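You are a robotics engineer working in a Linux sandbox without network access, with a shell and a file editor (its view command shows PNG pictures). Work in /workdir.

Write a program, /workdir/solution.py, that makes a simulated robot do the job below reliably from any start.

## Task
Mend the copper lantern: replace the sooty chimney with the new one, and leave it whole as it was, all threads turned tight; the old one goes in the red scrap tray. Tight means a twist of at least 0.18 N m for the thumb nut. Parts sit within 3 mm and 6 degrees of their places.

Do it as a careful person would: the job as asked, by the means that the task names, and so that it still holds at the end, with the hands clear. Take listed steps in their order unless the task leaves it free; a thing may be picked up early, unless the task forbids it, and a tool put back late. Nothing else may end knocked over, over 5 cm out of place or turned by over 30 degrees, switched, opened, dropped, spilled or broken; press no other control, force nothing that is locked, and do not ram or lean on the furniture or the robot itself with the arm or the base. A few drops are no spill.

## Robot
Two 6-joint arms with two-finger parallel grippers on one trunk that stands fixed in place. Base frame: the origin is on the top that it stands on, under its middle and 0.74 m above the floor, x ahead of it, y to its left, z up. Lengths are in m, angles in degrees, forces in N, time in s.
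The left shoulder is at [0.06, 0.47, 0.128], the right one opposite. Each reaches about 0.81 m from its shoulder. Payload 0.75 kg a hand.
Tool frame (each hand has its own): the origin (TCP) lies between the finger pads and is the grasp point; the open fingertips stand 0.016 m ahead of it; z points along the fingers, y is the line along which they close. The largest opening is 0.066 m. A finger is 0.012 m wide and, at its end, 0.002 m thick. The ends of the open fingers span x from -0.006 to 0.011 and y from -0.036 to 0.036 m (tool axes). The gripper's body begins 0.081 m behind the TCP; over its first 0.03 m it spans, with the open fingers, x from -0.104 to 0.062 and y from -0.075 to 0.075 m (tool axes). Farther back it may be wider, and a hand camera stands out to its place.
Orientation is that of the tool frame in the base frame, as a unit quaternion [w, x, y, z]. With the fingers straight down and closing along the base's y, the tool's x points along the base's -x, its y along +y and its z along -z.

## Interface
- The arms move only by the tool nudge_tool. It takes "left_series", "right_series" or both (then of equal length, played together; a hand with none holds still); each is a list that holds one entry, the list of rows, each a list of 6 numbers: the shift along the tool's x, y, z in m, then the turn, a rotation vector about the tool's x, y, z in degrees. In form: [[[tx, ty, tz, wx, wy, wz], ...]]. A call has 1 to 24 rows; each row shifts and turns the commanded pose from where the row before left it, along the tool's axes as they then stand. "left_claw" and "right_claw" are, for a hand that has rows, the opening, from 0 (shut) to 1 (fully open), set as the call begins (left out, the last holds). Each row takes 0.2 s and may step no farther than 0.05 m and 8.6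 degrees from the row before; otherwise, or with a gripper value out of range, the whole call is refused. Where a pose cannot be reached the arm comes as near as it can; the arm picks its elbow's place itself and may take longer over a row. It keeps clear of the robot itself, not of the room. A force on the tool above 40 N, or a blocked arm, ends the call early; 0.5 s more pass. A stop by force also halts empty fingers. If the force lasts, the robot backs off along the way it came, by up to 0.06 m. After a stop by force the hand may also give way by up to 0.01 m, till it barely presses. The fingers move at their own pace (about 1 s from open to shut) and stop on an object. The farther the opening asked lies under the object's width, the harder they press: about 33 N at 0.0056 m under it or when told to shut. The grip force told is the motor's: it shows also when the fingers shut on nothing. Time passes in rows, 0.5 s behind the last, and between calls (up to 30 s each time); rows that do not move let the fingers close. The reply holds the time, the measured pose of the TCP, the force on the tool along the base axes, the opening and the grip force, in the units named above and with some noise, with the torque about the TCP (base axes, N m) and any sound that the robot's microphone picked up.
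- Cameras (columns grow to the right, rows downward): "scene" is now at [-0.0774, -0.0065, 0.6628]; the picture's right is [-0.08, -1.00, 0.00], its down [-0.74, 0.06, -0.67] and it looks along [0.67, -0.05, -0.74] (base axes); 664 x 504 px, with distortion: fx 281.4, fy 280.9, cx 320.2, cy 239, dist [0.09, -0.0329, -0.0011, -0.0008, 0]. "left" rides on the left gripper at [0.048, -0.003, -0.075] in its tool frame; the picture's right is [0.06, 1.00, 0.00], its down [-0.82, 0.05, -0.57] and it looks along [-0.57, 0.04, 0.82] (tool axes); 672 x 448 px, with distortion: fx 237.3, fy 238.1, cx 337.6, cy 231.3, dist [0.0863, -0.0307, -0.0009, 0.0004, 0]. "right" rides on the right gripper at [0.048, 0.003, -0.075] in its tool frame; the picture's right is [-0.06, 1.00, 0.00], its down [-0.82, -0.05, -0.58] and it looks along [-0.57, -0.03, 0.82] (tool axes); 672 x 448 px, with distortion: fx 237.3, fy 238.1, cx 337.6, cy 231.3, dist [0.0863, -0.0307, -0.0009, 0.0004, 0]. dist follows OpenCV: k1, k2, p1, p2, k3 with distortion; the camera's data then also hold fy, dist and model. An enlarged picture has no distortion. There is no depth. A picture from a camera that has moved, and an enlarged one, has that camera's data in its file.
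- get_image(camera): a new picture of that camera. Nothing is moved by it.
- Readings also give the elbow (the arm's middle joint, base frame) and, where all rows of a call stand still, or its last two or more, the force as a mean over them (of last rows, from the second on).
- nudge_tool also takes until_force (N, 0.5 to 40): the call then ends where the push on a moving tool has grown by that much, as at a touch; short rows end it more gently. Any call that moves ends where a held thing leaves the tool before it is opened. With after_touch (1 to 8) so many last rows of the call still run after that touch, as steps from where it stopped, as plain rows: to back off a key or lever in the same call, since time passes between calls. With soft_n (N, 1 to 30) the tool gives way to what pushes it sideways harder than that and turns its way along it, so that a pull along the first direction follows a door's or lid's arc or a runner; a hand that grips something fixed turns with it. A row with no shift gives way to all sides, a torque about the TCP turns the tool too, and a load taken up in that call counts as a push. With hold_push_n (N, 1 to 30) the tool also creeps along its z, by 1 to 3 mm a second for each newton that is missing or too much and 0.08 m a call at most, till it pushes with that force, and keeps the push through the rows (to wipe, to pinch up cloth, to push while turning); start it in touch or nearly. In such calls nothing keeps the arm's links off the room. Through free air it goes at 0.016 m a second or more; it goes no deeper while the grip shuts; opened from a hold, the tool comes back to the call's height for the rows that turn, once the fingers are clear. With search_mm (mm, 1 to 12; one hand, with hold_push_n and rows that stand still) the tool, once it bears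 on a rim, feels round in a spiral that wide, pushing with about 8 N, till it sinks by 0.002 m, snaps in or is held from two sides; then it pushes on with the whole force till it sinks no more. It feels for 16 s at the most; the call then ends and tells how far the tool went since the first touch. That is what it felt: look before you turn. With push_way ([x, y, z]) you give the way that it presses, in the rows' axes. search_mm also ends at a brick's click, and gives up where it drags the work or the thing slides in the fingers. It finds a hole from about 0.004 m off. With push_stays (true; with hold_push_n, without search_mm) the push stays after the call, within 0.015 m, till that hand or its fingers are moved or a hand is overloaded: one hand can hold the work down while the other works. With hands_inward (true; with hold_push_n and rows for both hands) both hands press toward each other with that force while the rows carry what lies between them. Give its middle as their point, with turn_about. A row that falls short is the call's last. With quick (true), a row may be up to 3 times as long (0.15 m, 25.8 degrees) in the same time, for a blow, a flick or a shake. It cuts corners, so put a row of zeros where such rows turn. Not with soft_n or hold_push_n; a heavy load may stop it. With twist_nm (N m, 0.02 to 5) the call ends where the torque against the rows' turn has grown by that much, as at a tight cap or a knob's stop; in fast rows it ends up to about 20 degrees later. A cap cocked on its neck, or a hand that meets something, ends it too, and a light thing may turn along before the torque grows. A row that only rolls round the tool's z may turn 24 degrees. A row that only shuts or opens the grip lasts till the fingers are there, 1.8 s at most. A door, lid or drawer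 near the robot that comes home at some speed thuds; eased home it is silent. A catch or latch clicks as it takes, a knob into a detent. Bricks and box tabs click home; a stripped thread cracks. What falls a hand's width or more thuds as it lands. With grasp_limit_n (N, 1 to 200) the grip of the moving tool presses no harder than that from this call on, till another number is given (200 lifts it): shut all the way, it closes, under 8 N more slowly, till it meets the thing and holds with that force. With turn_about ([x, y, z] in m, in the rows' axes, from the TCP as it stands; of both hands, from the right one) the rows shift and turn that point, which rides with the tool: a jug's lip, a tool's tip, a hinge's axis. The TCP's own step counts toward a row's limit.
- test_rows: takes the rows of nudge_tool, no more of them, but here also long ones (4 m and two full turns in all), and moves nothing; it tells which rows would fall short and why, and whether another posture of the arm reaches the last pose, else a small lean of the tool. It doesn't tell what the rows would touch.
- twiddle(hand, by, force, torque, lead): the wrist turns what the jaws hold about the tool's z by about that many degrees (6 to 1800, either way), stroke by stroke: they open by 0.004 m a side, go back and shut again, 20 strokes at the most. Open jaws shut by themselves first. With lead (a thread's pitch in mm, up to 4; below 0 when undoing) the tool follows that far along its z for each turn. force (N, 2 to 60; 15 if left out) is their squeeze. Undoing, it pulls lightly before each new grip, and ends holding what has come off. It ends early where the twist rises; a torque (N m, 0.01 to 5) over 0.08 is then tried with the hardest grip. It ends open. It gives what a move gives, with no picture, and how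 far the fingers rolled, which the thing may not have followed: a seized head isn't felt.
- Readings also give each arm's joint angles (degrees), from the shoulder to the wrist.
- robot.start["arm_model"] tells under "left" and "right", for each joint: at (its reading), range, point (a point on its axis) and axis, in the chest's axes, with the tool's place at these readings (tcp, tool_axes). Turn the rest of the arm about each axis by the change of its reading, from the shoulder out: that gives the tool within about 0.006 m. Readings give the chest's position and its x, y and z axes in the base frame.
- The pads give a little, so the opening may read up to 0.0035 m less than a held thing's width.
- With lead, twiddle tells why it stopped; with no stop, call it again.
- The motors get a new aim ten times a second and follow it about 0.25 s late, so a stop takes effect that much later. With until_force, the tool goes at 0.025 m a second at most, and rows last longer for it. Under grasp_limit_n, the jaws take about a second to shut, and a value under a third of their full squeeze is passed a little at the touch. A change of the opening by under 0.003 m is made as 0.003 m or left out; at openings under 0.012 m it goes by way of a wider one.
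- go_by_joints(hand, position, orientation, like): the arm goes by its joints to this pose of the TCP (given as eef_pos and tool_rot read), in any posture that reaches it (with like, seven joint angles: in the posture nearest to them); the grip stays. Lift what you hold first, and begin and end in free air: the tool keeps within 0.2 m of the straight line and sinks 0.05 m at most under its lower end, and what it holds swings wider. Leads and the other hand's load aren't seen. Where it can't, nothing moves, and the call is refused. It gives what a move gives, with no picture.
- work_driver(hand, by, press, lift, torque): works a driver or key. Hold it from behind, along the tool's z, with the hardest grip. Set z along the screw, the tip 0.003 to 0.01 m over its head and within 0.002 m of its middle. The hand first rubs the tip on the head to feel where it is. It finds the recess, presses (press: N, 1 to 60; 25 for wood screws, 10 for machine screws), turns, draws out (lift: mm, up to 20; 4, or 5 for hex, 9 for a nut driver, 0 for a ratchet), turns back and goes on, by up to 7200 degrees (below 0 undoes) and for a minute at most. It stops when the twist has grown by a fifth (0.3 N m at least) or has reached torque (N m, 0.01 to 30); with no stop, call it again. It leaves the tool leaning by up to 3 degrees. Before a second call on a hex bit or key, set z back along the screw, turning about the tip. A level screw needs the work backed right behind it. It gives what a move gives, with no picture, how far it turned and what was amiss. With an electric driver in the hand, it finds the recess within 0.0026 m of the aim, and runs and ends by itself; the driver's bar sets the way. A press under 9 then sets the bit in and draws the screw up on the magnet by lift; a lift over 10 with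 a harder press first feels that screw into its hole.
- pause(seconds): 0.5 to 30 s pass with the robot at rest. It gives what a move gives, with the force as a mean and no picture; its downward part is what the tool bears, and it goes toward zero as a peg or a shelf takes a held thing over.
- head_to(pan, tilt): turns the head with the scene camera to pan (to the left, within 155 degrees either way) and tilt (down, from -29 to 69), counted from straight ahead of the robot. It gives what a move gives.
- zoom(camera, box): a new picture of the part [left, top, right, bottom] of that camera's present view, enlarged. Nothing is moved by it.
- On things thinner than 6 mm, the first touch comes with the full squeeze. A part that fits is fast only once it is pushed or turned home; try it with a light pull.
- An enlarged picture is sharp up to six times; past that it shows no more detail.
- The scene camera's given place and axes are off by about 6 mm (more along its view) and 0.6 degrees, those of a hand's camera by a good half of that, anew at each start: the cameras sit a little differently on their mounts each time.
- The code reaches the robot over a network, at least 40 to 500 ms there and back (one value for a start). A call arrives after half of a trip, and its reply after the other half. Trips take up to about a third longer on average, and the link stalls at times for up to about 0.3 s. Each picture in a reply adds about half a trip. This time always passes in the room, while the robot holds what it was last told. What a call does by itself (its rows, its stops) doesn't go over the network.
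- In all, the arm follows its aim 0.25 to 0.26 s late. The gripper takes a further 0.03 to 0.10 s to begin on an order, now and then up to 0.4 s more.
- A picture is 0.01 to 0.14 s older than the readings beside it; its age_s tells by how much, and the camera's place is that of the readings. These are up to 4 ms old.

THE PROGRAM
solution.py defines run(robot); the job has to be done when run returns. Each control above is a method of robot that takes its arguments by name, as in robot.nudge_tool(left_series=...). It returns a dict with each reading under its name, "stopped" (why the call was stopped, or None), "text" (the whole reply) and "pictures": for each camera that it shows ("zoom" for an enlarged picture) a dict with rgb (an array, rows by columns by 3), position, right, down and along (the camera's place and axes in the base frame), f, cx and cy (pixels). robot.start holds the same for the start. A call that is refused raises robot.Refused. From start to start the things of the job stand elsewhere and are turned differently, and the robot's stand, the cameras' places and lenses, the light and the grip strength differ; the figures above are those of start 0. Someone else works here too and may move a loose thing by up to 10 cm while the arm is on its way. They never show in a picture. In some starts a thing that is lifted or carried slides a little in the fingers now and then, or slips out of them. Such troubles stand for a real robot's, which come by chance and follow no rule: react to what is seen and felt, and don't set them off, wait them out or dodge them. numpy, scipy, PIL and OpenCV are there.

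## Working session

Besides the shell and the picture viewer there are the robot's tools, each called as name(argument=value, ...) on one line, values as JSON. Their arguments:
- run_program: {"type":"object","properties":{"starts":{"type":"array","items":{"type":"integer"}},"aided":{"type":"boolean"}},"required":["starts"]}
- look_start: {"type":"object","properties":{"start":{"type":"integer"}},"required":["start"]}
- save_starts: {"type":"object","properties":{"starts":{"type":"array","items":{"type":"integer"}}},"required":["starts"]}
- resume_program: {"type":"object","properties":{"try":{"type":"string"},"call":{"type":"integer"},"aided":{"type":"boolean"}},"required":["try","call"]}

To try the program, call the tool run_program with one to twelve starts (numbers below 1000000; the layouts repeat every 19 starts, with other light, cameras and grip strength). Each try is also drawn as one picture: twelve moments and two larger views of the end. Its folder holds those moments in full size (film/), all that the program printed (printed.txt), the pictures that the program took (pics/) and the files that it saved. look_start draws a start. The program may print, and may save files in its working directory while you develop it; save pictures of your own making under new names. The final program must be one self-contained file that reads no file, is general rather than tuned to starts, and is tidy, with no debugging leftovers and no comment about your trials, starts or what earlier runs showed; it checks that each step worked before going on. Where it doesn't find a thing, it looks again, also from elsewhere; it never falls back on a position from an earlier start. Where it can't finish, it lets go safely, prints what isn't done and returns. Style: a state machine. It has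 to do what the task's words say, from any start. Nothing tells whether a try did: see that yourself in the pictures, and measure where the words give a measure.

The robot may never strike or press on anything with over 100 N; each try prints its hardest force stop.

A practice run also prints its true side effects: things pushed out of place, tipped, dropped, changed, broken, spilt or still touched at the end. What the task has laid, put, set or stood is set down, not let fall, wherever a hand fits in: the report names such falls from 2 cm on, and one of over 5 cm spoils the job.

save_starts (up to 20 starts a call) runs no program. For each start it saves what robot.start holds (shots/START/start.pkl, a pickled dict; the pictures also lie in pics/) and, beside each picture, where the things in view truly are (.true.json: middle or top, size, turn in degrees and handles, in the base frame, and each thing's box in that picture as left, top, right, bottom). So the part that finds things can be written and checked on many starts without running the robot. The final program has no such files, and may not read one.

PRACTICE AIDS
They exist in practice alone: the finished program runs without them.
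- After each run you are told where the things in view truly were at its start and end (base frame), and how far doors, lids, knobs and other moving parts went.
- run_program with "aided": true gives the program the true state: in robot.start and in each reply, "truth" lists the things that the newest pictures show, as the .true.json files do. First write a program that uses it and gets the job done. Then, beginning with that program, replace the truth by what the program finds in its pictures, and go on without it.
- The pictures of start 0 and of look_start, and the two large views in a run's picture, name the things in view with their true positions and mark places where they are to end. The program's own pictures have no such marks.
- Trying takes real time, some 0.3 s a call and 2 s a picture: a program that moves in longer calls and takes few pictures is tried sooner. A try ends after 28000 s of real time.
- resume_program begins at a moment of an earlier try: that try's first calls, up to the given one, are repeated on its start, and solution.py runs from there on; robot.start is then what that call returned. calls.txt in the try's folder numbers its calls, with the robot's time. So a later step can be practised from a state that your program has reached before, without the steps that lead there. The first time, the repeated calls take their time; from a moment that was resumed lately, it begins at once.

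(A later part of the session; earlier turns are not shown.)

```bash
cd /workdir; cat dev/h.py dev/dv.py; cat solution.py; cat mont.py last.sh tab.py
```

```text
"""Dev harness: traces hands, saves overlays, checkpoints."""
import sys,pickle,time,traceback; sys.path[:0]=['/workdir/src','/workdir/dev']
from f_hand import *
import c_vision
from rec import Rec
from PIL import Image
np.set_printoptions(suppress=True,linewidth=200,precision=1)
S=dict(k=0,fits=[],views=None,robot=None)
def f6(g): return np.r_[g[:3]/MM,g[3:]/DEG].round(1)
def wrapm(cls,name,after=None,before=None):
    f=getattr(cls,name)
    def g(self,*a,**k):
        if before: before(self,*a,**k)
        r=None
        try: r=f(self,*a,**k); return r
        finally:
            if after: after(self,r,*a,**k)
    setattr(cls,name,g)
def sent(A,r,aims,opening=None,**o):
    R=A.reply; who=[f.name for f in traceback.extract_stack() if f.name not in('g','sent','follow','inch')][-2:]
    ex=[l for l in R['text'].split('\n') if not l.startswith(('left_','right_','time','chest','head','right joints','left joints'))]
    print(f"  #{S['robot'].n} {R['time']} {A.name[0]} {'/'.join(who)} {len(aims)}",(A.tool[:3,3]/MM).round(1),'lag',((A.joints-A.aim)/DEG).round(1),'F',A.force,'Tz',A.torque[2],'w',round(A.width/MM,1),*ex)
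def fitted(v,r,things,others,frame,spread,search=0,*a,**k):
    if r is not None: S['fits'].append((v,v.pose.copy(),things,others,frame,spread,search,r))
def flush(tag):
    F=S['fits']; S['fits']=[]
    if not F: return
    v=F[-1][0]; im=v.rgb.copy(); keep=v.pose; best={}
    for f in F:
        key=tuple(id(t[0]) for t in f[2])
        if f[0] is v and (key not in best or f[-1][1]>best[key][-1][1]): best[key]=f
    rec=[]
    for (_,P,things,others,frame,spread,search,(M,sh)),col in zip(best.values(),[(0,255,0),(0,255,255),(255,0,255)]*3):
        v.pose=P; p,_=v.edge_points([(s,M@T) for s,T in things],others,spacing=5)
        for u in np.round(v.project(p)).astype(int): im[u[1],u[0]]=col
        tag+=f' {sh:.2f}'; print('      fit',S['k'],len(p),round(sh,2),f6(gap(frame,M@frame)))
        nm=lambda L:[(NAMES.get(id(s)),T) for s,T in L]
        rec.append(dict(pose=P,things=nm(things),others=nm(others),frame=frame,spread=spread,search=search,M=M,share=sh))
    v.pose=keep
    cv2.putText(im,f"{S['k']} {tag}",(3,14),0,0.5,(255,255,0),1)
    Image.fromarray(im).save(f"o{S['k']:03d}.jpg",quality=92,subsampling=0)
    pickle.dump(dict(k=S['k'],tag=tag,call=S['robot'].n,png=cv2.imencode('.png',v.rgb)[1],f=v.f,centre=v.centre,fits=rec),S['views']); S['views'].flush()
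    S['k']+=1
def looked(A,r,part,*a,**k):
    flush(part.name)
    print('    look',part.name,(part.pose[:3,3]/MM).round(1),round(bearing(part.pose[:3,0])/DEG,1),'rise',round(A.rise/MM,1),'skew',(rotvec(A.skew)/DEG).round(1),
      *(['held',(A.held.local[:3,3]/MM).round(1),(A.held.local[:2,2]/DEG).round(1)] if A.held else []))
import b_shapes
NAMES={id(v):k for k,v in vars(b_shapes).items() if isinstance(v,Shape)}
for k in(-1,1): NAMES[id(FINGERS[k])]=f'FINGERS[{k}]'; NAMES[id(FINGER_EDGES[k])]=f'FINGER_EDGES[{k}]'
wrapm(Arm,'send',sent); wrapm(View,'fit',fitted); wrapm(Hand,'look',looked)
wrapm(Hand,'calibrate',lambda A,r:(flush('calib'),print('calib',f6(gap(A.given,A.mount)))))
def t0(*a,**k): S['t']=time.process_time()
wrapm(Hand,'travel',lambda A,r,*a,**k:print('    travel',round(time.process_time()-S['t'],1),'s',getattr(A,'route',[0,0,[0]])[1],np.array(getattr(A,'route',[0,0,[0]])[2])/MM),t0)
for n in('pick','place'): wrapm(Hand,n,lambda A,r,p,*a,n=n,**k:print(n,p.name,'->',r),lambda A,p,*a,n=n,**k:print(n.upper(),p.name,[round(x/DEG) for x in a if np.isscalar(x)]))
class P(pickle.Pickler):
    def persistent_id(s,o):
        if o is S['robot']: return 'robot'
        if isinstance(o,Shape): return NAMES[id(o)]
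class U(pickle.Unpickler):
    def persistent_load(s,n): return S['robot'] if n=='robot' else eval(n)
View.__getstate__=lambda v:{k:x for k,x in vars(v).items() if k not in('rgb','tones')}
def keep(obj):
    n=S['robot'].n; P(open(f'{n}.st','wb')).dump(obj); print('KEEP',n)
def begin(robot,state=None):
    S['robot']=robot=Rec(robot); sys.stdout=open('dbg.txt','w',buffering=1); S['views']=open('views.pkl','wb'); S['k']=0
    if not state: return robot,None
    robot.n=int(state.split('/')[1])
    return robot,U(open(f'/workdir/runs/{state}.st','rb')).load()
def from_truth(W,robot):
    T={t['name']:t for t in (robot.start['truth']['things'] if isinstance(robot.start['truth'],dict) else robot.start['truth'])}
    for p,n in ((W.foot,'brass yoke'),(W.new,'new chimney'),(W.tray,'scrap')): p.put(upright([*T[n].get('centre',T[n].get('top'))[:2],.01],T[n]['yaw']*DEG))
def snap(R,part,tag='snap'):
    g=R.world.lantern() if part is R.world.foot else [part]
    v=R.picture(np.vstack([apply(p.pose,p.shape.points) for p in g]),10*MM)
    v.fit([(p.shape,p.pose) for p in g],R.world.shapes(g)+R.fingers(R.tool,R.width),pose(apply(part.pose,part.shape.middle)),[6*MM]*3+[1*DEG]*3,10*MM); flush(tag+' '+part.name)
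import sys; sys.path[:0]=['/workdir/src','/workdir/dev']
from c_vision import *
import rec,time
from PIL import Image, ImageDraw
np.set_printoptions(suppress=True,linewidth=200,precision=2)
def rd(d,h):
    q=d[h+'_tool_rot']; return pose(d[h+'_eef_pos'],Rotation.from_quat([q[1],q[2],q[3],q[0]]).as_matrix())
def draw(v,things,others=(),text='',img=None,col=(0,255,0)):
    im=v.rgb.copy() if img is None else img
    p,_=v.edge_points(things,others,spacing=4)
    for u in np.round(v.project(p)).astype(int): im[u[1],u[0]]=col
    if text: cv2.putText(im,text,(3,14),0,0.5,(255,255,0),1)
    return im
def sheet(ims,cols=2,sc=1,fn='/workdir/v/a.png'):
    ims=[cv2.resize(i,None,fx=sc,fy=sc,interpolation=cv2.INTER_AREA) if sc!=1 else i for i in ims]
    h=max(i.shape[0] for i in ims); w=max(i.shape[1] for i in ims)
    W=np.zeros((h*((len(ims)+cols-1)//cols),w*cols,3),np.uint8)
    for k,i in enumerate(ims): W[h*(k//cols):h*(k//cols)+i.shape[0],w*(k%cols):w*(k%cols)+i.shape[1]]=i
    Image.fromarray(W).save(fn)
import pickle,glob
def views(run):
    run=glob.glob(f'/workdir/runs/{run}*')[0]; f=open(run+'/views.pkl','rb'); V={}
    while True:
        try: d=pickle.load(f)
        except Exception: return V
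        V[d['k']]=d
def mk(d,i=-1,moved=True):
    F=d['fits'][i]; P=inv(F['M'])@F['pose'] if moved else F['pose']
    return View(dict(rgb=cv2.imdecode(d['png'],1),f=d['f'],cx=d['centre'][0],cy=d['centre'][1],position=P[:3,3],right=P[:3,0],down=P[:3,1],along=P[:3,2]))
import sys; sys.path[:0]=['/workdir/dev']
from h import *
def go(R,T):
    x,y,z,w=Rotation.from_matrix(T[:3,:3]).as_quat()
    R.take(R.robot.go_by_joints(hand=R.name,position=T[:3,3].tolist(),orientation=[w,x,y,z])); R.aim=R.chain.inverse(T)
    print('GO',R.reply['time'],R.read[:3,3]/MM,(R.joints-R.aim)/DEG,R.joints/DEG,R.reply['text'].split('\n')[-1])
def run(robot):
    robot,_=begin(robot); W=World(); R=Hand(robot,'right',W); np.set_printoptions(precision=2)
    print(robot.test_rows(right_series=[[[0,0,0,0,0,0],[-.5,0,0,0,0,0]]])['text'])
    go(R,pose([.5,-.45,.2],fingers_down(0)))
    print(robot.test_rows(right_series=[[[0,0,0,0,0,0],[-.5,0,0,0,0,0]]])['text'])
    def step(d,n=1):
        for _ in range(n): R.send([R.aim+np.radians(d)])
    step([0,0,0,0,0,0],3); step([1,1,1,0,0,0]); step([0,0.04,0,0,0,0],16); step([0,0,0,0,0,0],3)
    for k in range(3): R.roll(150*DEG); R.roll(-150*DEG)
    go(R,pose([.59,-.45,.2],fingers_down(0)))
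    step([0,0,0,0,0,0],3); step([1,1,1,0,0,0]); step([0,0,0.15,0,0,0],16); step([0,0,0,0,0,0],3)
    for k in range(2): R.roll(150*DEG); R.roll(-150*DEG)
import sys
from PIL import Image, ImageDraw
import os
# usage: mont.py cols scale flip files...
if os.path.exists("/workdir/v/a.png"): os.remove("/workdir/v/a.png")
cols=int(sys.argv[1]); sc=float(sys.argv[2]); flip=int(sys.argv[3]); F=sys.argv[4:]
I=[Image.open(f).convert('RGB') for f in F]
I=[i.rotate(180) if flip and i.size==(672,448) else i for i in I]
I=[i.resize((int(i.width*sc),int(i.height*sc)),Image.LANCZOS) for i in I]
w=max(i.width for i in I); h=max(i.height for i in I)
W=Image.new('RGB',(w*cols,h*((len(I)+cols-1)//cols)))
for k,i in enumerate(I):
    ImageDraw.Draw(i).text((3,3),os.path.basename(F[k])[:-4],fill=(255,255,0)); W.paste(i,(w*(k%cols),h*(k//cols)))
W.save('/workdir/v/a.png')
#!/bin/bash
d=$(ls -d /workdir/runs/* | tail -1); echo $d; cat $d/dbg.txt | tr -s ' ' | sed 's/\[ /[/g'
import json,glob,pickle,sys
for s in sorted(int(p.split('/')[1]) for p in glob.glob('shots/*')):
    T={}
    for c in ['scene','left','right']:
        for t in json.load(open(f'shots/{s}/pics/000_{c}.true.json'))['things']:
            T[(t['name'],tuple(t.get('centre',t.get('top'))))]=t
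    d=pickle.load(open(f'shots/{s}/start.pkl','rb'))
    print('==',s,d['left_eef_pos'],d['right_eef_pos'],d['head pan, tilt'],d['chest position'],d['arm_model']['left']['point'][0],d['pictures']['scene']['position'])
    for k,t in T.items():
        print('   ',t['name'],k[1],t['size'],t['yaw'],t.get('foot_top_z'))
```

```bash
cd /workdir; python tab.py | head -60; cat dev/rec.py; ls runs/017_start6 | head -30; cat runs/017_start6/solution.py 2>/dev/null | head -60
```

```text
== 0 [0.2634, 0.1202, 0.3203] [0.3002, -0.4713, 0.324] [-4.5, 47.8] [0.0001, 0.0, 0.1282] [0.06, 0.47, -0.048] [-0.0774 -0.0065  0.6628]
    new chimney (0.379, 0.052, 0.046) [0.032, 0.03, 0.072] -1.0 [0.01, 0.082]
    ribbed amber globe (0.29, -0.035, 0.093) [0.058, 0.058, 0.09] 45.0 [0.048, 0.138]
    copper cowl (0.29, -0.035, 0.152) [0.059, 0.059, 0.04] 45.0 [0.132, 0.172]
    brass yoke (0.29, -0.035, 0.189) [0.124, 0.02, 0.035] 45.0 [0.172, 0.207]
    thumb nut (0.255, -0.071, 0.184) [0.026, 0.026, 0.015] 45.0 [0.177, 0.192]
    thumb nut (0.325, 0.0, 0.184) [0.026, 0.026, 0.015] 45.0 [0.177, 0.192]
    sooty chimney (0.29, -0.035, 0.084) [0.032, 0.03, 0.072] 45.0 [0.048, 0.12]
    scrap (0.417, 0.212, 0.014) [0.124, 0.094] 143.0 None
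    lantern foot (0.29, -0.035, 0.1) [0.132, 0.132, 0.179] 45.0 [0.01, 0.189]
    red scrap tray (0.417, 0.212, 0.023) [0.13, 0.1, 0.025] 143.0 [0.01, 0.035]
    grey work board (0.318, -0.064, 0.005) [0.62, 0.33, 0.01] 45.0 [0.0, 0.01]
    lantern leaflet (0.328, 0.397, 0.133) [0.42, 0.193, 0.265] 43.0 [0.0, 0.265]
== 3 [0.3002, 0.4689, 0.324] [0.2852, -0.2101, 0.3213] [-15.3, 65.5] [0.0, -0.0, 0.128] [0.06, 0.47, -0.048] [-0.0997 -0.0165  0.6402]
    new chimney (0.232, 0.058, 0.046) [0.032, 0.03, 0.072] 8.0 [0.01, 0.082]
    ribbed amber globe (0.255, -0.071, 0.093) [0.058, 0.058, 0.09] 45.0 [0.048, 0.138]
    copper cowl (0.255, -0.071, 0.152) [0.059, 0.059, 0.04] 45.0 [0.132, 0.172]
    brass yoke (0.255, -0.071, 0.189) [0.124, 0.02, 0.035] 45.0 [0.172, 0.207]
    thumb nut (0.219, -0.106, 0.184) [0.026, 0.026, 0.015] 45.0 [0.177, 0.192]
    thumb nut (0.29, -0.035, 0.184) [0.026, 0.026, 0.015] 45.0 [0.177, 0.192]
    sooty chimney (0.255, -0.071, 0.084) [0.032, 0.03, 0.072] 45.0 [0.048, 0.12]
    scrap (0.416, 0.033, 0.014) [0.124, 0.094] 23.0 None
    lantern leaflet (0.313, 0.351, 0.133) [0.42, 0.193, 0.265] 49.0 [0.0, 0.265]
    lantern foot (0.255, -0.071, 0.1) [0.132, 0.132, 0.179] 45.0 [0.01, 0.189]
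    grey work board (0.283, -0.099, 0.005) [0.62, 0.33, 0.01] 45.0 [0.0, 0.01]
    red scrap tray (0.416, 0.033, 0.023) [0.13, 0.1, 0.025] 23.0 [0.01, 0.035]
== 4 [0.3028, 0.1835, 0.3206] [0.3001, -0.4698, 0.3236] [21.7, 42.1] [-0.0001, -0.0001, 0.1281] [0.06, 0.47, -0.048] [-0.0784  0.0325  0.6712]
    new chimney (0.4, 0.071, 0.046) [0.032, 0.03, 0.072] 49.0 [0.01, 0.082]
    ribbed amber globe (0.325, 0.0, 0.093) [0.058, 0.058, 0.09] 45.0 [0.048, 0.138]
    copper cowl (0.325, 0.0, 0.152) [0.059, 0.059, 0.04] 45.0 [0.132, 0.172]
    brass yoke (0.325, 0.0, 0.189) [0.124, 0.02, 0.035] 45.0 [0.172, 0.207]
    thumb nut (0.29, -0.035, 0.184) [0.026, 0.026, 0.015] 45.0 [0.177, 0.192]
    thumb nut (0.361, 0.035, 0.184) [0.026, 0.026, 0.015] 45.0 [0.177, 0.192]
    sooty chimney (0.325, 0.0, 0.084) [0.032, 0.03, 0.072] 45.0 [0.048, 0.12]
    scrap (0.552, 0.085, 0.014) [0.124, 0.094] 45.0 None
    lantern foot (0.325, 0.0, 0.1) [0.132, 0.132, 0.179] 45.0 [0.01, 0.189]
    grey work board (0.354, -0.028, 0.005) [0.62, 0.33, 0.01] 45.0 [0.0, 0.01]
    red scrap tray (0.552, 0.085, 0.023) [0.13, 0.1, 0.025] 45.0 [0.01, 0.035]
== 6 [0.2999, 0.4694, 0.3239] [0.3002, -0.4694, 0.324] [3.6, 51.5] [-0.0003, 0.0001, 0.128] [0.06, 0.47, -0.048] [-0.0809  0.0049  0.6575]
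    new chimney (0.39, 0.066, 0.046) [0.032, 0.03, 0.072] 75.0 [0.01, 0.082]
    ribbed amber globe (0.255, -0.071, 0.093) [0.058, 0.058, 0.09] 45.0 [0.048, 0.138]
    copper cowl (0.255, -0.071, 0.152) [0.059, 0.059, 0.04] 45.0 [0.132, 0.172]
    brass yoke (0.255, -0.071, 0.189) [0.124, 0.02, 0.035] 45.0 [0.172, 0.207]
    thumb nut (0.219, -0.106, 0.184) [0.026, 0.026, 0.015] 45.0 [0.177, 0.192]
    thumb nut (0.29, -0.035, 0.184) [0.026, 0.026, 0.015] 45.0 [0.177, 0.192]
    sooty chimney (0.255, -0.071, 0.084) [0.032, 0.03, 0.072] 45.0 [0.048, 0.12]
    scrap (0.481, 0.014, 0.014) [0.124, 0.094] 45.0 None
    lantern leaflet (0.278, 0.369, 0.133) [0.42, 0.193, 0.265] 57.0 [0.0, 0.265]
== 7 [0.2779, 0.0778, 0.3196] [0.2553, -0.1346, 0.3207] [2.3, 56.6] [-0.0002, -0.0, 0.1279] [0.06, 0.47, -0.048] [-0.0864  0.003   0.6507]
    new chimney (0.311, 0.081, 0.046) [0.032, 0.03, 0.072] -114.0 [0.01, 0.082]
    ribbed amber globe (0.255, -0.071, 0.093) [0.058, 0.058, 0.09] 45.0 [0.048, 0.138]
    copper cowl (0.255, -0.071, 0.152) [0.059, 0.059, 0.04] 45.0 [0.132, 0.172]
    brass yoke (0.255, -0.071, 0.189) [0.124, 0.02, 0.035] 45.0 [0.172, 0.207]
    thumb nut (0.219, -0.106, 0.184) [0.026, 0.026, 0.015] 45.0 [0.177, 0.192]
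    thumb nut (0.29, -0.035, 0.184) [0.026, 0.026, 0.015] 45.0 [0.177, 0.192]
    sooty chimney (0.255, -0.071, 0.084) [0.032, 0.03, 0.072] 45.0 [0.048, 0.12]
    scrap (0.406, -0.004, 0.014) [0.124, 0.094] 59.0 None
    lantern foot (0.255, -0.071, 0.1) [0.132, 0.132, 0.179] 45.0 [0.01, 0.189]
    grey work board (0.283, -0.099, 0.005) [0.62, 0.33, 0.01] 45.0 [0.0, 0.01]
    red scrap tray (0.406, -0.004, 0.023) [0.13, 0.1, 0.025] 59.0 [0.01, 0.035]
import time, pickle, glob, os, numpy as np
class Rec:
    """Dev proxy: logs each call and reply (pictures by their order in pics/)."""
    def __init__(s,robot):
        s._r=robot; s.start=robot.start; s.Refused=robot.Refused; s._f=open('log.pkl','wb'); s.n=0; s.npic=0
        s._log('start',{},robot.start)
    def _log(s,name,kw,r):
        d=dict(r); d['pictures']={c:{k:v for k,v in p.items() if k!='rgb'} for c,p in r.get('pictures',{}).items()}
        pickle.dump((name,kw,d),s._f); s._f.flush()
    def __getattr__(s,name):
        def f(**kw):
            s.n+=1
            t=time.time(); r=getattr(s._r,name)(**kw); r['real']=time.time()-t; s._log(name,kw,r); return r
        return f
def load(run):
    from PIL import Image
    L=[]; f=open(run+'/log.pkl','rb')
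    while True:
        try: L.append(pickle.load(f))
        except EOFError: break
    files=sorted((p for p in glob.glob(run+'/pics/*.png') if not os.path.basename(p).startswith('000')),key=lambda p:int(os.path.basename(p).split('_')[0]))
    pics=[]; last=L[0][2]
    for name,kw,d in L[1:]:
        if 'time' in d: last=d
        for c,p in d['pictures'].items():
            p=dict(p); p['cam']=kw['camera']; p['read']=last; p['truth']=d.get('truth'); pics.append(p)
    files=files[len(files)-len(pics):]
    for p,fn in zip(pics,files): p['file']=fn; p['rgb']=np.array(Image.open(fn).convert('RGB'))
    return L,pics
241.st
278.st
306.st
340.st
369.st
441.st
calls.txt
dbg.txt
film
film.png
log.pkl
o000.jpg
o001.jpg
o002.jpg
o003.jpg
o004.jpg
o005.jpg
o006.jpg
o007.jpg
o008.jpg
o009.jpg
o010.jpg
o011.jpg
o012.jpg
o013.jpg
o014.jpg
o015.jpg
o016.jpg
o017.jpg
o018.jpg
import sys; sys.path[:0]=['/workdir/dev']
from h import *
def unscrew(R,W,nut):
    out=bearing(nut.pose[:3,3]-R.chain.shoulder)
    def tool(): return pose(nut.pose[:3,3]+0.010*UP,fingers_down(out-150*DEG))@pose([0,0,-0.011])
    R.travel(shifted(tool(),0.035*UP),nut.opening)
    if nut is W.nuts[0]: R.look(W.foot,20*MM,3*DEG,rise_by=5*MM); R.look(W.foot,rise_by=2*MM)
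    else: R.look(W.foot,10*MM,0)
    for k in range(9):
        R.settle(tool(),0.7*MM,1*MM,4)
        R.shut(nut,40 if k==0 else 12)
        R.roll(-300*DEG); R.relax(opening=nut.opening); R.roll(300*DEG,24*DEG)
        R.look(W.foot,4*MM,0,without=[nut])
        T,sh=R.fit_part(R.view,nut,nut.pose,[2*MM,2*MM,3*MM,.3*DEG,.3*DEG,20*DEG],4*MM); flush('nut')
        L=inv(W.foot.pose)@T; nut.put(upright(L[:3,3],bearing(L[:3,0])),W.foot); print('NUT',k,(L[:3,3]/MM).round(1),round(bearing(L[:3,0])/DEG%30))
def move(R,W,part,goal,base=None):
    best=(np.inf,)
    for lean in np.arange(0,51,5)*DEG:
        if 5*lean>best[0]: break
        a=R.stance(part,part.pose,lean,part.lift if part.base is W.foot else 0); b=R.stance(part,(base.pose if base else np.eye(4))@goal,lean,part.lift if base is W.foot else 0)
        if a[0]+b[0]+5*lean<best[0]: best=(a[0]+b[0]+5*lean,lean,a[1],b[1])
    print('MOVE',part.name,best)
    R.pick(part,best[2],best[1]); R.look(W.foot,4*MM,0); R.place(part,goal,best[3],base); R.look(base or part,4*MM,0); keep((R,W))
def around(R,part,h,views):
    c=part.pose[:3,3]+h*UP; out=bearing(c-R.chain.shoulder)
    for dy,lean,d in views:
        C=pose(c,fingers_down(out+dy*DEG,lean*DEG)); T=C@pose(-(R.mount[:3,3]+d*np.array([-0.17,0,0.985])))
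        try: R.travel(T,WIDEST); snap(R,part)
        except Trouble as e: print('skip',part.name,dy,lean,d,e)
def run(robot):
    robot,(R,W)=begin(robot,'016_start6/198')
    spot=lambda x,y,a=0: W.foot.pose@upright([x,y,0],a*DEG)
    for part,s in ((W.yoke,spot(-.11,-.15,-5)),(W.cowl,spot(-.17,-.05)),(W.globe,spot(-.2,.06)),(W.old,spot(-.11,.09))):
        move(R,W,part,s)
    around(R,W.foot,0.04,[(-40,-5,.27),(0,-5,.27),(50,-5,.27),(60,0,.19),(60,0,.15),(-70,0,.15),(-70,30,.17),(60,30,.17),(60,45,.25),(-70,45,.25)])
    keep((R,W))
    for p in (W.old,W.globe,W.cowl,W.yoke):
        around(R,p,p.shape.top/2,[(0,0,.11+p.shape.top/2),(-90,25,.14),(-90,45,.15),(90,25,.14),(90,45,.15)])
    keep((R,W))
```

View /workdir/start0/pics/000_scene.png

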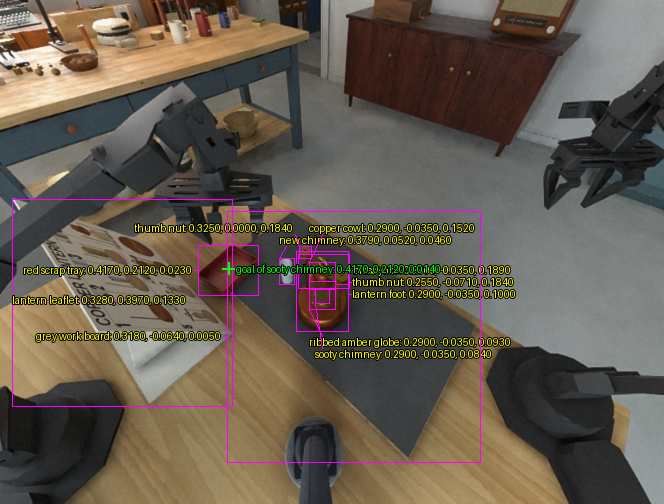

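```bash
cd /workdir; python mont.py 3 0.62 0 runs/017_start6/o000.jpg runs/017_start6/o002.jpg runs/017_start6/o006.jpg runs/017_start6/o010.jpg runs/017_start6/o013.jpg runs/017_start6/o014.jpg; cat runs/018_start4/solution.py; python tab.py | grep -E '==|tray|leaflet|board' | cut -c1-150
```

```text
import sys; sys.path[:0]=['/workdir/dev']
from h import *
def rep(R,nut,tag):
    R.look(nut,8*MM); L=nut.local; print('NUT',tag,'inL',(L[:3,3]/MM).round(1),round(bearing(L[:3,0])/DEG%30),'world',(nut.pose[:3,3]/MM).round(1),'intool',(apply(inv(R.tool)@nut.pose,[0,0,.01])/MM).round(1))
def run(robot):
    robot,_=begin(robot); W=World(); R=Hand(robot,'right',W); L=Hand(robot,'left',W); R.other,L.other=L,R
    W.foot.put(upright([.325,0,.01],45*DEG)); W.new.put(upright([.40,.071,.01]))
    R.calibrate()
    L.travel(pose([.25,.40,.36],fingers_down(0)))
    nut=W.nuts[1]; out=bearing(nut.pose[:3,3]-R.chain.shoulder); side=np.array([-np.sin(out),np.cos(out),0])
    def B(a,lean=30): return pose(nut.pose[:3,3]+0.010*UP,fingers_down(out+a*DEG,lean*DEG))@pose([-.003,0,-0.013])
    def A(b,lean): return pose(nut.pose[:3,3]+0.010*UP,rot(-side*lean)@fingers_down(out+b*DEG))@pose([0,0,-0.0135])
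    R.travel(B(0)@pose([0,0,-.03]),nut.opening); R.look(nut,20*MM); rep(R,nut,'hover'); keep((R,W))
    print([round(R.chain.spare_reach(R.as_read(B(a)))/MM) for a in (-60,-45,0,45,60)])
    R.settle(B(0),2*MM,2*MM,2)
    def swing(a,b): R.follow([R.joints_for(B(a+(b-a)*p)) for p in eased(abs(b-a)/7)])
    swing(0,-45)
    for k in range(5):
        R.settle(B(-45),0.8*MM,1*MM,3); R.shut(nut,40 if k==0 else 10)
        swing(-45,45); rep(R,nut,'B held'); R.relax(opening=nut.opening); swing(45,-45); rep(R,nut,'B back')
    swing(-45,0); keep((R,W))
    lean=0
    while R.chain.spare_reach(R.as_read(shifted(A(0,lean),0.005*UP)))<0.008: lean+=DEG
    print('lean',lean/DEG)
    R.glide(A(0,lean)); R.settle(A(0,lean)); rep(R,nut,'A0'); R.settle(A(0,lean)); R.relax(); R.roll(160*DEG)
    for k,f in enumerate((4,4,8,8,15)):
        rep(R,nut,'A back'); R.settle(A(-160,lean),0.8*MM,1*MM,3)
        R.relax(opening=0,grasp_limit_n=f); R.roll(-320*DEG); rep(R,nut,f'A held {f}'); R.relax(opening=nut.opening); R.roll(320*DEG,24*DEG)
    rep(R,nut,'end')
== 0 [0.2634, 0.1202, 0.3203] [0.3002, -0.4713, 0.324] [-4.5, 47.8] [0.0001, 0.0, 0.1282] [0.06, 0.47, -0.048] [-0.0774 -0.0065  0.6628]
    red scrap tray (0.417, 0.212, 0.023) [0.13, 0.1, 0.025] 143.0 [0.01, 0.035]
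    grey work board (0.318, -0.064, 0.005) [0.62, 0.33, 0.01] 45.0 [0.0, 0.01]
    lantern leaflet (0.328, 0.397, 0.133) [0.42, 0.193, 0.265] 43.0 [0.0, 0.265]
== 3 [0.3002, 0.4689, 0.324] [0.2852, -0.2101, 0.3213] [-15.3, 65.5] [0.0, -0.0, 0.128] [0.06, 0.47, -0.048] [-0.0997 -0.0165  0.6402]
    lantern leaflet (0.313, 0.351, 0.133) [0.42, 0.193, 0.265] 49.0 [0.0, 0.265]
    grey work board (0.283, -0.099, 0.005) [0.62, 0.33, 0.01] 45.0 [0.0, 0.01]
    red scrap tray (0.416, 0.033, 0.023) [0.13, 0.1, 0.025] 23.0 [0.01, 0.035]
== 4 [0.3028, 0.1835, 0.3206] [0.3001, -0.4698, 0.3236] [21.7, 42.1] [-0.0001, -0.0001, 0.1281] [0.06, 0.47, -0.048] [-0.0784  0.0325  0.6712]
    grey work board (0.354, -0.028, 0.005) [0.62, 0.33, 0.01] 45.0 [0.0, 0.01]
    red scrap tray (0.552, 0.085, 0.023) [0.13, 0.1, 0.025] 45.0 [0.01, 0.035]
== 6 [0.2999, 0.4694, 0.3239] [0.3002, -0.4694, 0.324] [3.6, 51.5] [-0.0003, 0.0001, 0.128] [0.06, 0.47, -0.048] [-0.0809  0.0049  0.6575]
    lantern leaflet (0.278, 0.369, 0.133) [0.42, 0.193, 0.265] 57.0 [0.0, 0.265]
== 7 [0.2779, 0.0778, 0.3196] [0.2553, -0.1346, 0.3207] [2.3, 56.6] [-0.0002, -0.0, 0.1279] [0.06, 0.47, -0.048] [-0.0864  0.003   0.6507]
    grey work board (0.283, -0.099, 0.005) [0.62, 0.33, 0.01] 45.0 [0.0, 0.01]
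    red scrap tray (0.406, -0.004, 0.023) [0.13, 0.1, 0.025] 59.0 [0.01, 0.035]
    lantern leaflet (0.297, 0.351, 0.133) [0.42, 0.193, 0.265] 46.0 [0.0, 0.265]
== 8 [0.2786, 0.0758, 0.3196] [0.2697, -0.1019, 0.3198] [14.8, 51.5] [0.0001, 0.0, 0.1278] [0.06, 0.47, -0.048] [-0.0834  0.0202  0.6575]
    grey work board (0.318, -0.064, 0.005) [0.62, 0.33, 0.01] 45.0 [0.0, 0.01]
    red scrap tray (0.413, 0.151, 0.023) [0.13, 0.1, 0.025] 127.0 [0.01, 0.035]
    lantern leaflet (0.363, 0.399, 0.133) [0.42, 0.193, 0.265] 44.0 [0.0, 0.265]
== 10 [0.2696, 0.1037, 0.32] [0.2984, -0.1899, 0.3206] [15.5, 46.4] [-0.0001, -0.0001, 0.1281] [0.06, 0.47, -0.048] [-0.0788  0.0225  0.6648]
    grey work board (0.283, -0.099, 0.005) [0.62, 0.33, 0.01] 45.0 [0.0, 0.01]
    lantern leaflet (0.316, 0.376, 0.133) [0.42, 0.193, 0.265] 36.0 [0.0, 0.265]
    red scrap tray (0.481, 0.014, 0.023) [0.13, 0.1, 0.025] 45.0 [0.01, 0.035]
== 11 [0.3001, 0.469, 0.3243] [0.3001, -0.4702, 0.3235] [11.1, 58.5] [0.0, 0.0, 0.128] [0.06, 0.47, -0.048] [-0.09    0.0138  0.6483]
    lantern leaflet (0.268, 0.362, 0.133) [0.42, 0.193, 0.265] 50.0 [0.0, 0.265]
== 12 [0.2997, 0.1878, 0.3206] [0.2792, -0.0734, 0.3223] [-12.5, 51.7] [-0.0, -0.0, 0.1281] [0.06, 0.47, -0.048] [-0.0829 -0.0172  0.6572]
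    grey work board (0.354, -0.028, 0.005) [0.62, 0.33, 0.01] 45.0 [0.0, 0.01]
    lantern leaflet (0.367, 0.416, 0.133) [0.42, 0.193, 0.265] 48.0 [0.0, 0.265]
    red scrap tray (0.552, 0.085, 0.023) [0.13, 0.1, 0.025] 45.0 [0.01, 0.035]
== 13 [0.2731, 0.0938, 0.3201] [0.3003, -0.4696, 0.3235] [-20.9, 55.1] [0.0001, 0.0001, 0.128] [0.06, 0.47, -0.048] [-0.0896 -0.0269  0.6526]
    red scrap tray (0.417, 0.011, 0.023) [0.13, 0.1, 0.025] 114.0 [0.01, 0.035]
    grey work board (0.283, -0.099, 0.005) [0.62, 0.33, 0.01] 45.0 [0.0, 0.01]
    lantern leaflet (0.285, 0.393, 0.133) [0.42, 0.193, 0.265] 51.0 [0.0, 0.265]
== 15 [0.2778, 0.0814, 0.3196] [0.3002, -0.4693, 0.3237] [6.1, 49.8] [-0.0002, -0.0, 0.128] [0.06, 0.47, -0.048] [-0.0795  0.0086  0.6599]
    grey work board (0.283, -0.099, 0.005) [0.62, 0.33, 0.01] 45.0 [0.0, 0.01]
    red scrap tray (0.481, 0.014, 0.023) [0.13, 0.1, 0.025] 45.0 [0.01, 0.035]
    lantern leaflet (0.264, 0.394, 0.133) [0.42, 0.193, 0.265] 57.0 [0.0, 0.265]
== 17 [0.2811, 0.0727, 0.3192] [0.3001, -0.4697, 0.3242] [-5.4, 50.8] [-0.0, -0.0001, 0.1279] [0.06, 0.47, -0.048] [-0.0804 -0.0076  0.6584]
    red scrap tray (0.42, 0.028, 0.023) [0.13, 0.1, 0.025] 148.0 [0.01, 0.035]
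    grey work board (0.283, -0.099, 0.005) [0.62, 0.33, 0.01] 45.0 [0.0, 0.01]
    lantern leaflet (0.276, 0.358, 0.133) [0.42, 0.193, 0.265] 39.0 [0.0, 0.265]
== 18 [0.278, 0.0766, 0.32] [0.3001, -0.4703, 0.3236] [10.5, 48.5] [0.0001, 0.0001, 0.1281] [0.06, 0.47, -0.048] [-0.0791  0.0149  0.6617]
    grey work board (0.283, -0.099, 0.005) [0.62, 0.33, 0.01] 45.0 [0.0, 0.01]
    red scrap tray (0.481, 0.014, 0.023) [0.13, 0.1, 0.025] 45.0 [0.01, 0.035]
    lantern leaflet (0.288, 0.409, 0.133) [0.42, 0.193, 0.265] 48.0 [0.0, 0.265]
```

View /workdir/v/a.png

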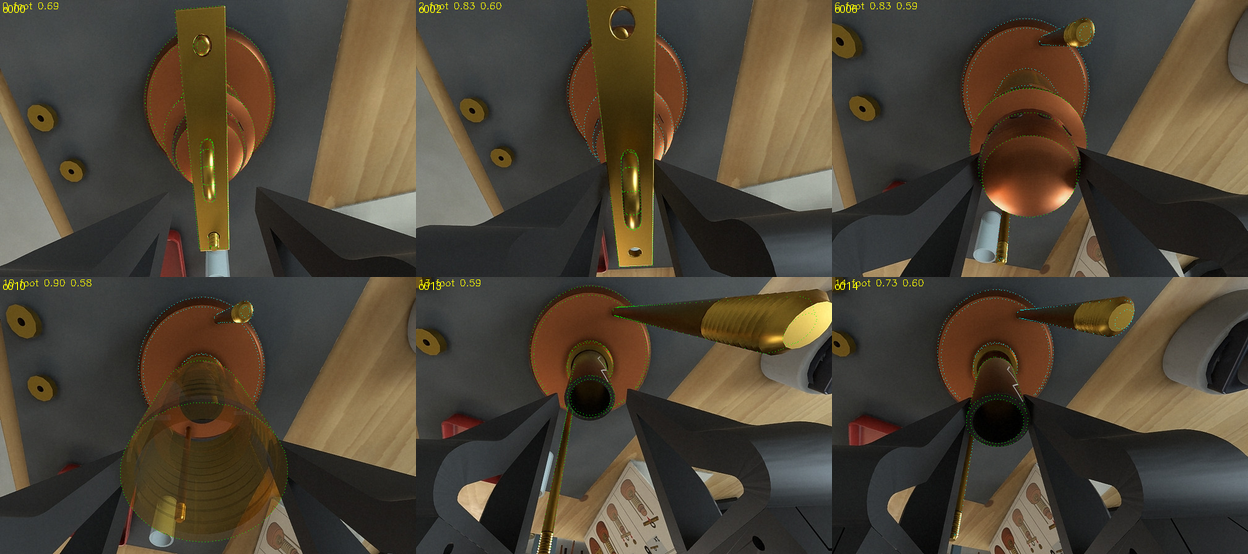

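View /workdir/runs/017_start6/film.png

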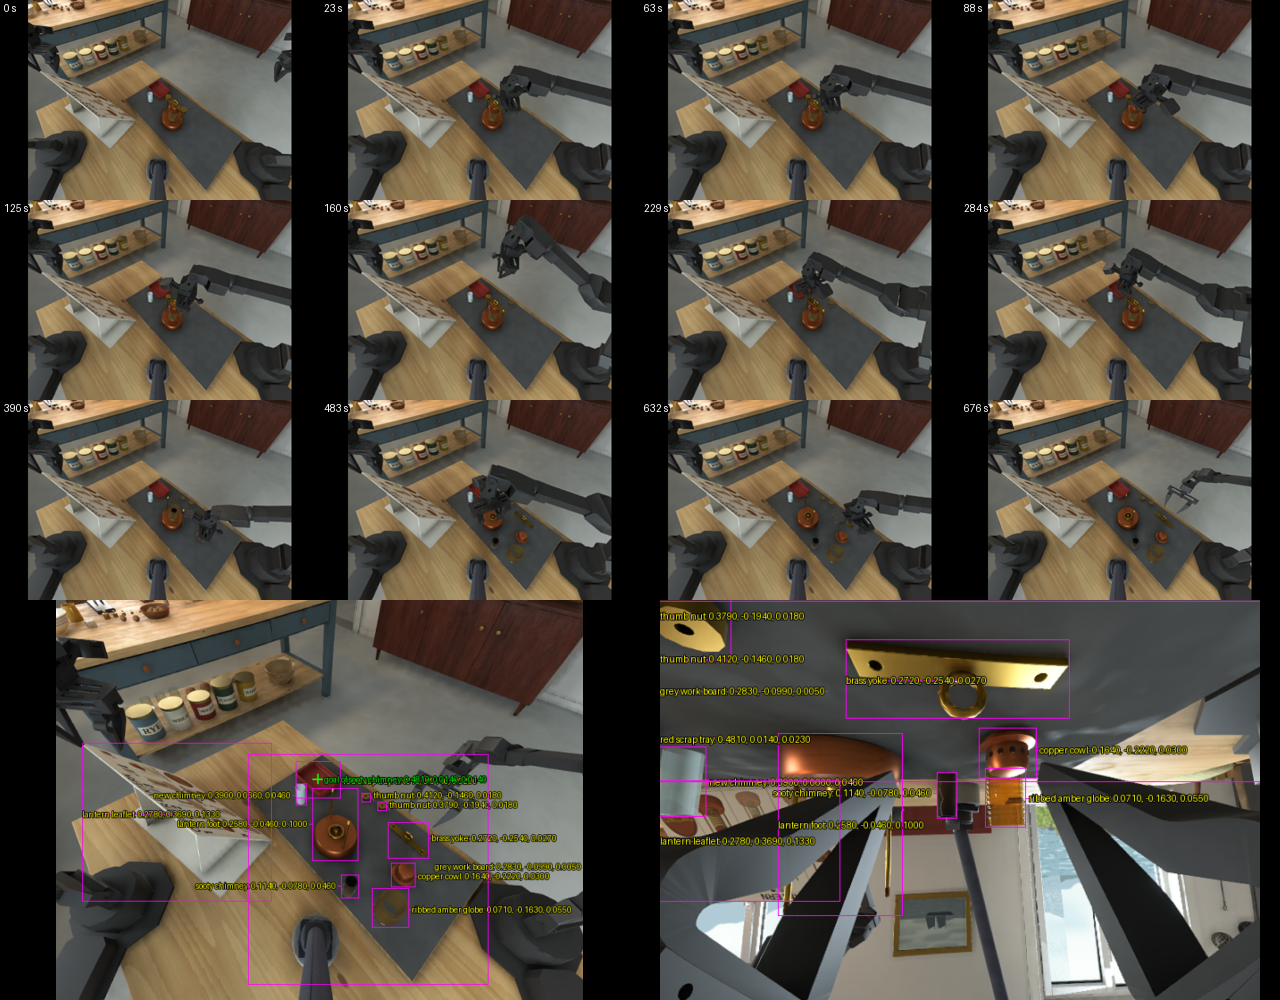

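```bash
cd /workdir; ls v pics | head -60; cat runs/018_start4/dbg.txt | tr -s ' ' | sed 's/\[ /[/g' | grep -v '^ fit' | tail -62 | cut -c1-200
```

```text
pics:

v:
a.png
all.png
NUT A0 inL [48.9 0.2 170.1] 6 world [358. 40.6 180.1] intool [-0.8 -2.3 9.3]
 #65 111.1 r run/settle 2 [356.9 37.2 199.3] lag [0.4 2.5 -0.4 -1. 0.5 0.1] F [1.2 2.7 -2.3] Tz -0.06 w 38.4
 #66 112.2 r run/settle 2 [356.6 36.6 204.7] lag [-0.3 2.3 -0.6 -1. 0.8 0.1] F [-1.8 -3.1 -4.7] Tz -0.02 w 38.4
 #67 113.2 r run/settle 2 [356.7 38.2 202.9] lag [-0.3 1. -0.6 -1. 0.5 0.1] F [-6.3 -11.3 -4.5] Tz -0.04 w 38.4
 #68 114.3 r run/settle 2 [356.6 38.3 203. ] lag [-0.3 1. -0.6 -1. 0.4 0.1] F [-6.3 -11.2 -4.2] Tz -0.03 w 38.4
 #69 115.4 r run/settle 2 [356. 37.9 202.6] lag [-0.3 1.1 -0.5 -0.9 0.4 0.1] F [-2.9 -7.5 -3.2] Tz -0.06 w 38.4
 #70 116.5 r run/relax 2 [355.4 37.5 204.3] lag [0.1 1.6 -0.9 -0.9 0.9 -0.1] F [-3.4 -8. -4.1] Tz 0.02 w 38.4
 #71 118.8 r run/roll 8 [355.5 37.5 208.2] lag [0.1 1.7 -1.7 -0.9 1.3 -1. ] F [-4.6 -7.2 -3.4] Tz 0.05 w 38.4
 look thumb nut [358.1 40.9 179.7] 138.5 rise 1.3 skew [0.2 1.6 0. ]
NUT A back inL [49.5 0.9 169.7] 5 world [358.1 40.9 179.7] intool [-1.2 -0. 18.8]
 #73 120.8 r run/settle 2 [355.1 37.3 203.5] lag [0.5 1.2 -1. -1.1 1.1 -0.2] F [-6.1 -10.8 -4.6] Tz 0.06 w 38.4
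 #74 122.0 r run/settle 2 [356.2 38.2 202.7] lag [0.5 1.4 -1.4 -1.2 1.2 -0.2] F [-4.1 -7.1 -2.6] Tz 0.06 w 38.4
 #75 123.1 r run/relax 2 [356.6 38.4 202.9] lag [0.1 1.9 -1.1 -0.9 0.9 -0. ] F [-5. -6.4 0.3] Tz -0.05 w 26.4
 #76 127.0 r run/roll 16 [356.9 38.1 204.9] lag [0. 1.8 -1.4 -0.9 1.1 0.7] F [1.2 2. 1.3] Tz -0.06 w 25.6
 look thumb nut [358.3 40.9 177.4] 141.0 rise -1.8 skew [-0.1 1.6 0. ]
NUT A held 4 inL [50. 0.6 167.4] 8 world [358.3 40.9 177.4] intool [-0.9 0. 14.8]
 #78 128.9 r run/relax 2 [356. 37.6 201.9] lag [0.2 1.8 -1. -0.9 1.1 -0.4] F [-4.2 -5.9 -4.1] Tz -0.02 w 38.5
 #79 132.4 r run/roll 14 [356.1 37.9 203.6] lag [0.1 1.8 -1.3 -0.9 1.2 -0.8] F [-4.1 -7.5 -3.9] Tz 0.06 w 38.5
 look thumb nut [358.2 40.8 179.4] 143.0 rise 1.1 skew [0.4 1.8 0. ]
NUT A back inL [49.7 0.6 169.4] 10 world [358.2 40.8 179.4] intool [-1.4 0. 17.4]
 #81 134.4 r run/settle 2 [356.7 38.9 204.8] lag [-0.3 1.7 -2.3 -0.6 1.5 0.1] F [-2.2 -3.8 0.2] Tz 0.0 w 38.5
 #82 135.5 r run/settle 2 [356.6 39.4 204.4] lag [-0.1 1.8 -2. -1. 1. 0.2] F [3.8 5.6 3.7] Tz -0.06 w 38.5
 #83 136.6 r run/settle 2 [355.8 37.3 204. ] lag [0.6 2.5 -2.2 -1.2 1.4 0.1] F [-1.6 -2.7 -1.3] Tz -0.09 w 38.5
 #84 137.8 r run/relax 2 [356.7 37.1 199.3] lag [0.1 2.1 -1.1 -1.1 0.8 0.1] F [-1.9 -4.5 0.7] Tz -0.05 w 26.0
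 #85 141.7 r run/roll 16 [356.3 37.8 202.9] lag [0.1 1.9 -1.4 -0.8 0.7 0.4] F [-5.3 -8.3 -5.7] Tz -0.05 w 25.9
 look thumb nut [358.6 41.1 178.1] 145.3 rise -1.3 skew [-0.3 1.6 0. ]
NUT A held 4 inL [50. 0.6 168.1] 13 world [358.6 41.1 178.1] intool [0.7 -0. 13. ]
 #87 144.2 r run/relax 2 [356.6 38.7 198.2] lag [0.2 2.1 -1.6 -0.9 0.8 -0.2] F [4.6 9.2 3.9] Tz -0.02 w 37.7
 #88 147.7 r run/roll 14 [359.4 36.2 200.1] lag [-0.2 1.6 -0.9 -0.9 0.4 -0.7] F [5.1 6.9 4.1] Tz 0.07 w 37.7
 look thumb nut [358.1 40.6 179. ] 173.7 rise -1.6 skew [0.5 2. 0. ]
NUT A back inL [49.6 -0.6 169. ] 10 world [358.1 40.6 179. ] intool [1.2 -3. 11.3]
 #90 149.6 r run/settle 2 [357.3 37.3 198.8] lag [-0.3 1.5 -1.1 -0.8 0.8 -0.1] F [-2.3 -6.1 -2.7] Tz 0.05 w 37.7
 #91 150.7 r run/settle 2 [355.8 37.1 201.2] lag [-0.3 1.6 -1.4 -0.8 1.2 -0.2] F [-4.6 -10.4 -3.7] Tz 0.05 w 37.7
 #92 152.0 r run/relax 2 [356.4 38.3 199.4] lag [0.1 2. -1. -1. 0.5 -0. ] F [3.4 5.6 0. ] Tz -0.04 w 25.9
 #93 155.9 r run/roll 16 [356.8 38. 203.4] lag [0.1 2.2 -2. -1. 1.1 0.7] F [5.1 9.6 7.5] Tz -0.11 w 25.3
 look thumb nut [358.2 40.7 179.2] 174.5 rise -2.0 skew [-0.1 1.5 0. ]
NUT A held 8 inL [49.9 -0.4 169.2] 11 world [358.2 40.7 179.2] intool [-0.8 0. 14.1]
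 #95 157.8 r run/relax 2 [356.5 37.4 201. ] lag [0.1 1.9 -0.8 -1. 0.9 -0.3] F [-2.7 -5.3 -3.1] Tz 0.06 w 38.2
 #96 161.4 r run/roll 14 [356.7 37.6 206. ] lag [0.1 1.8 -1.5 -1. 1.2 -0.4] F [-6.6 -10.2 -4.2] Tz 0.12 w 38.2
 look thumb nut [358.2 40.7 180.6] 174.3 rise 2.3 skew [0.6 1.8 0. ]
NUT A back inL [49.6 -0.4 170.6] 10 world [358.2 40.7 180.6] intool [-2. -1. 19.8]
 #98 163.5 r settle/glide 3 [356.9 37.8 204.9] lag [0.5 2. -2.5 -1.1 1.7 0.5] F [-5.4 -9.1 -3.8] Tz -0.04 w 38.2
 #99 164.6 r run/settle 2 [357.7 39.2 202.2] lag [-0.3 2.7 -1.7 -0.8 0.7 0.2] F [7.6 11.9 4.6] Tz -0.07 w 38.2
 #100 165.7 r run/settle 2 [357. 38.8 201.8] lag [-0.3 2.7 -1.6 -0.7 0.6 0.2] F [8.2 12.9 4.2] Tz -0.05 w 38.2
 #101 167.0 r run/relax 2 [356.6 37.4 204.1] lag [0.1 2. -1.7 -1. 1.2 0.1] F [3.3 3.6 3.7] Tz 0.04 w 26.0
 #102 170.9 r run/roll 16 [357. 38.4 203.9] lag [0.1 1.9 -1.3 -1. 0.6 0.6] F [4.3 7.8 3.6] Tz -0.11 w 25.5
 look thumb nut [358.2 40.6 180.3] 173.7 rise -1.7 skew [-0. 1.6 0. ]
NUT A held 8 inL [50. -0.4 170.3] 10 world [358.2 40.6 180.3] intool [-0.2 -0. 9.9]
 #104 173.6 r run/relax 2 [356.9 37.9 199.9] lag [0.1 2.3 -1.7 -1. 1. -0.2] F [4.7 5.6 2.1] Tz 0.01 w 38.4
 #105 177.1 r run/roll 14 [359.1 37.4 202.3] lag [-0.1 2.2 -1.9 -0.8 0.9 -0.7] F [4.8 7.7 4.5] Tz 0.06 w 38.4
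 look thumb nut [358.2 40.7 181.6] 174.6 rise -0.8 skew [0.3 1.8 0. ]
NUT A back inL [49.8 0.1 171.6] 11 world [358.2 40.7 181.6] intool [0. -2.6 11.8]
 #107 178.9 r run/settle 2 [355.3 36.4 204.2] lag [-0.3 2.7 -1.7 -0.8 1.4 0. ] F [-2.2 -4.3 -3.8] Tz 0.03 w 38.4
 #108 179.9 r run/settle 2 [356.3 37.1 205.1] lag [-0.3 1.7 -1.5 -0.9 1.1 -0. ] F [-4.9 -9.5 -4.4] Tz 0.09 w 38.4
 #109 181.2 r run/relax 2 [356.4 37.5 205.9] lag [0.1 2. -1.3 -0.9 0.7 0.1] F [7.4 10.7 5.9] Tz 0.01 w 25.5
 #110 185.2 r run/roll 16 [356.3 36.8 208.7] lag [0.1 1.8 -1.4 -0.9 0.9 0.8] F [-5.6 -9.7 -7.7] Tz -0.09 w 24.6
 look thumb nut [358.3 40.3 180.9] 174.0 rise -1.8 skew [-0. 1.6 0. ]
NUT A held 15 inL [50. 0.1 170.9] 11 world [358.3 40.3 180.9] intool [-0.7 0.1 17.2]
 #112 187.2 r run/relax 2 [356.3 37.6 207.8] lag [0.1 2.3 -1.7 -0.9 1. -0.4] F [2.1 4.1 1.5] Tz -0.01 w 37.6
 #113 190.7 r run/roll 14 [356.2 37.2 208. ] lag [0.1 2. -1.3 -0.9 0.8 -0.6] F [-0.2 1.9 -0.6] Tz 0.04 w 37.6
 look thumb nut [358.3 40.7 182.5] 174.3 rise -0.3 skew [0.4 1.9 0. ]
NUT end inL [49.7 0.1 172.5] 11 world [358.3 40.7 182.5] intool [-0.9 -0.1 17.5]
```

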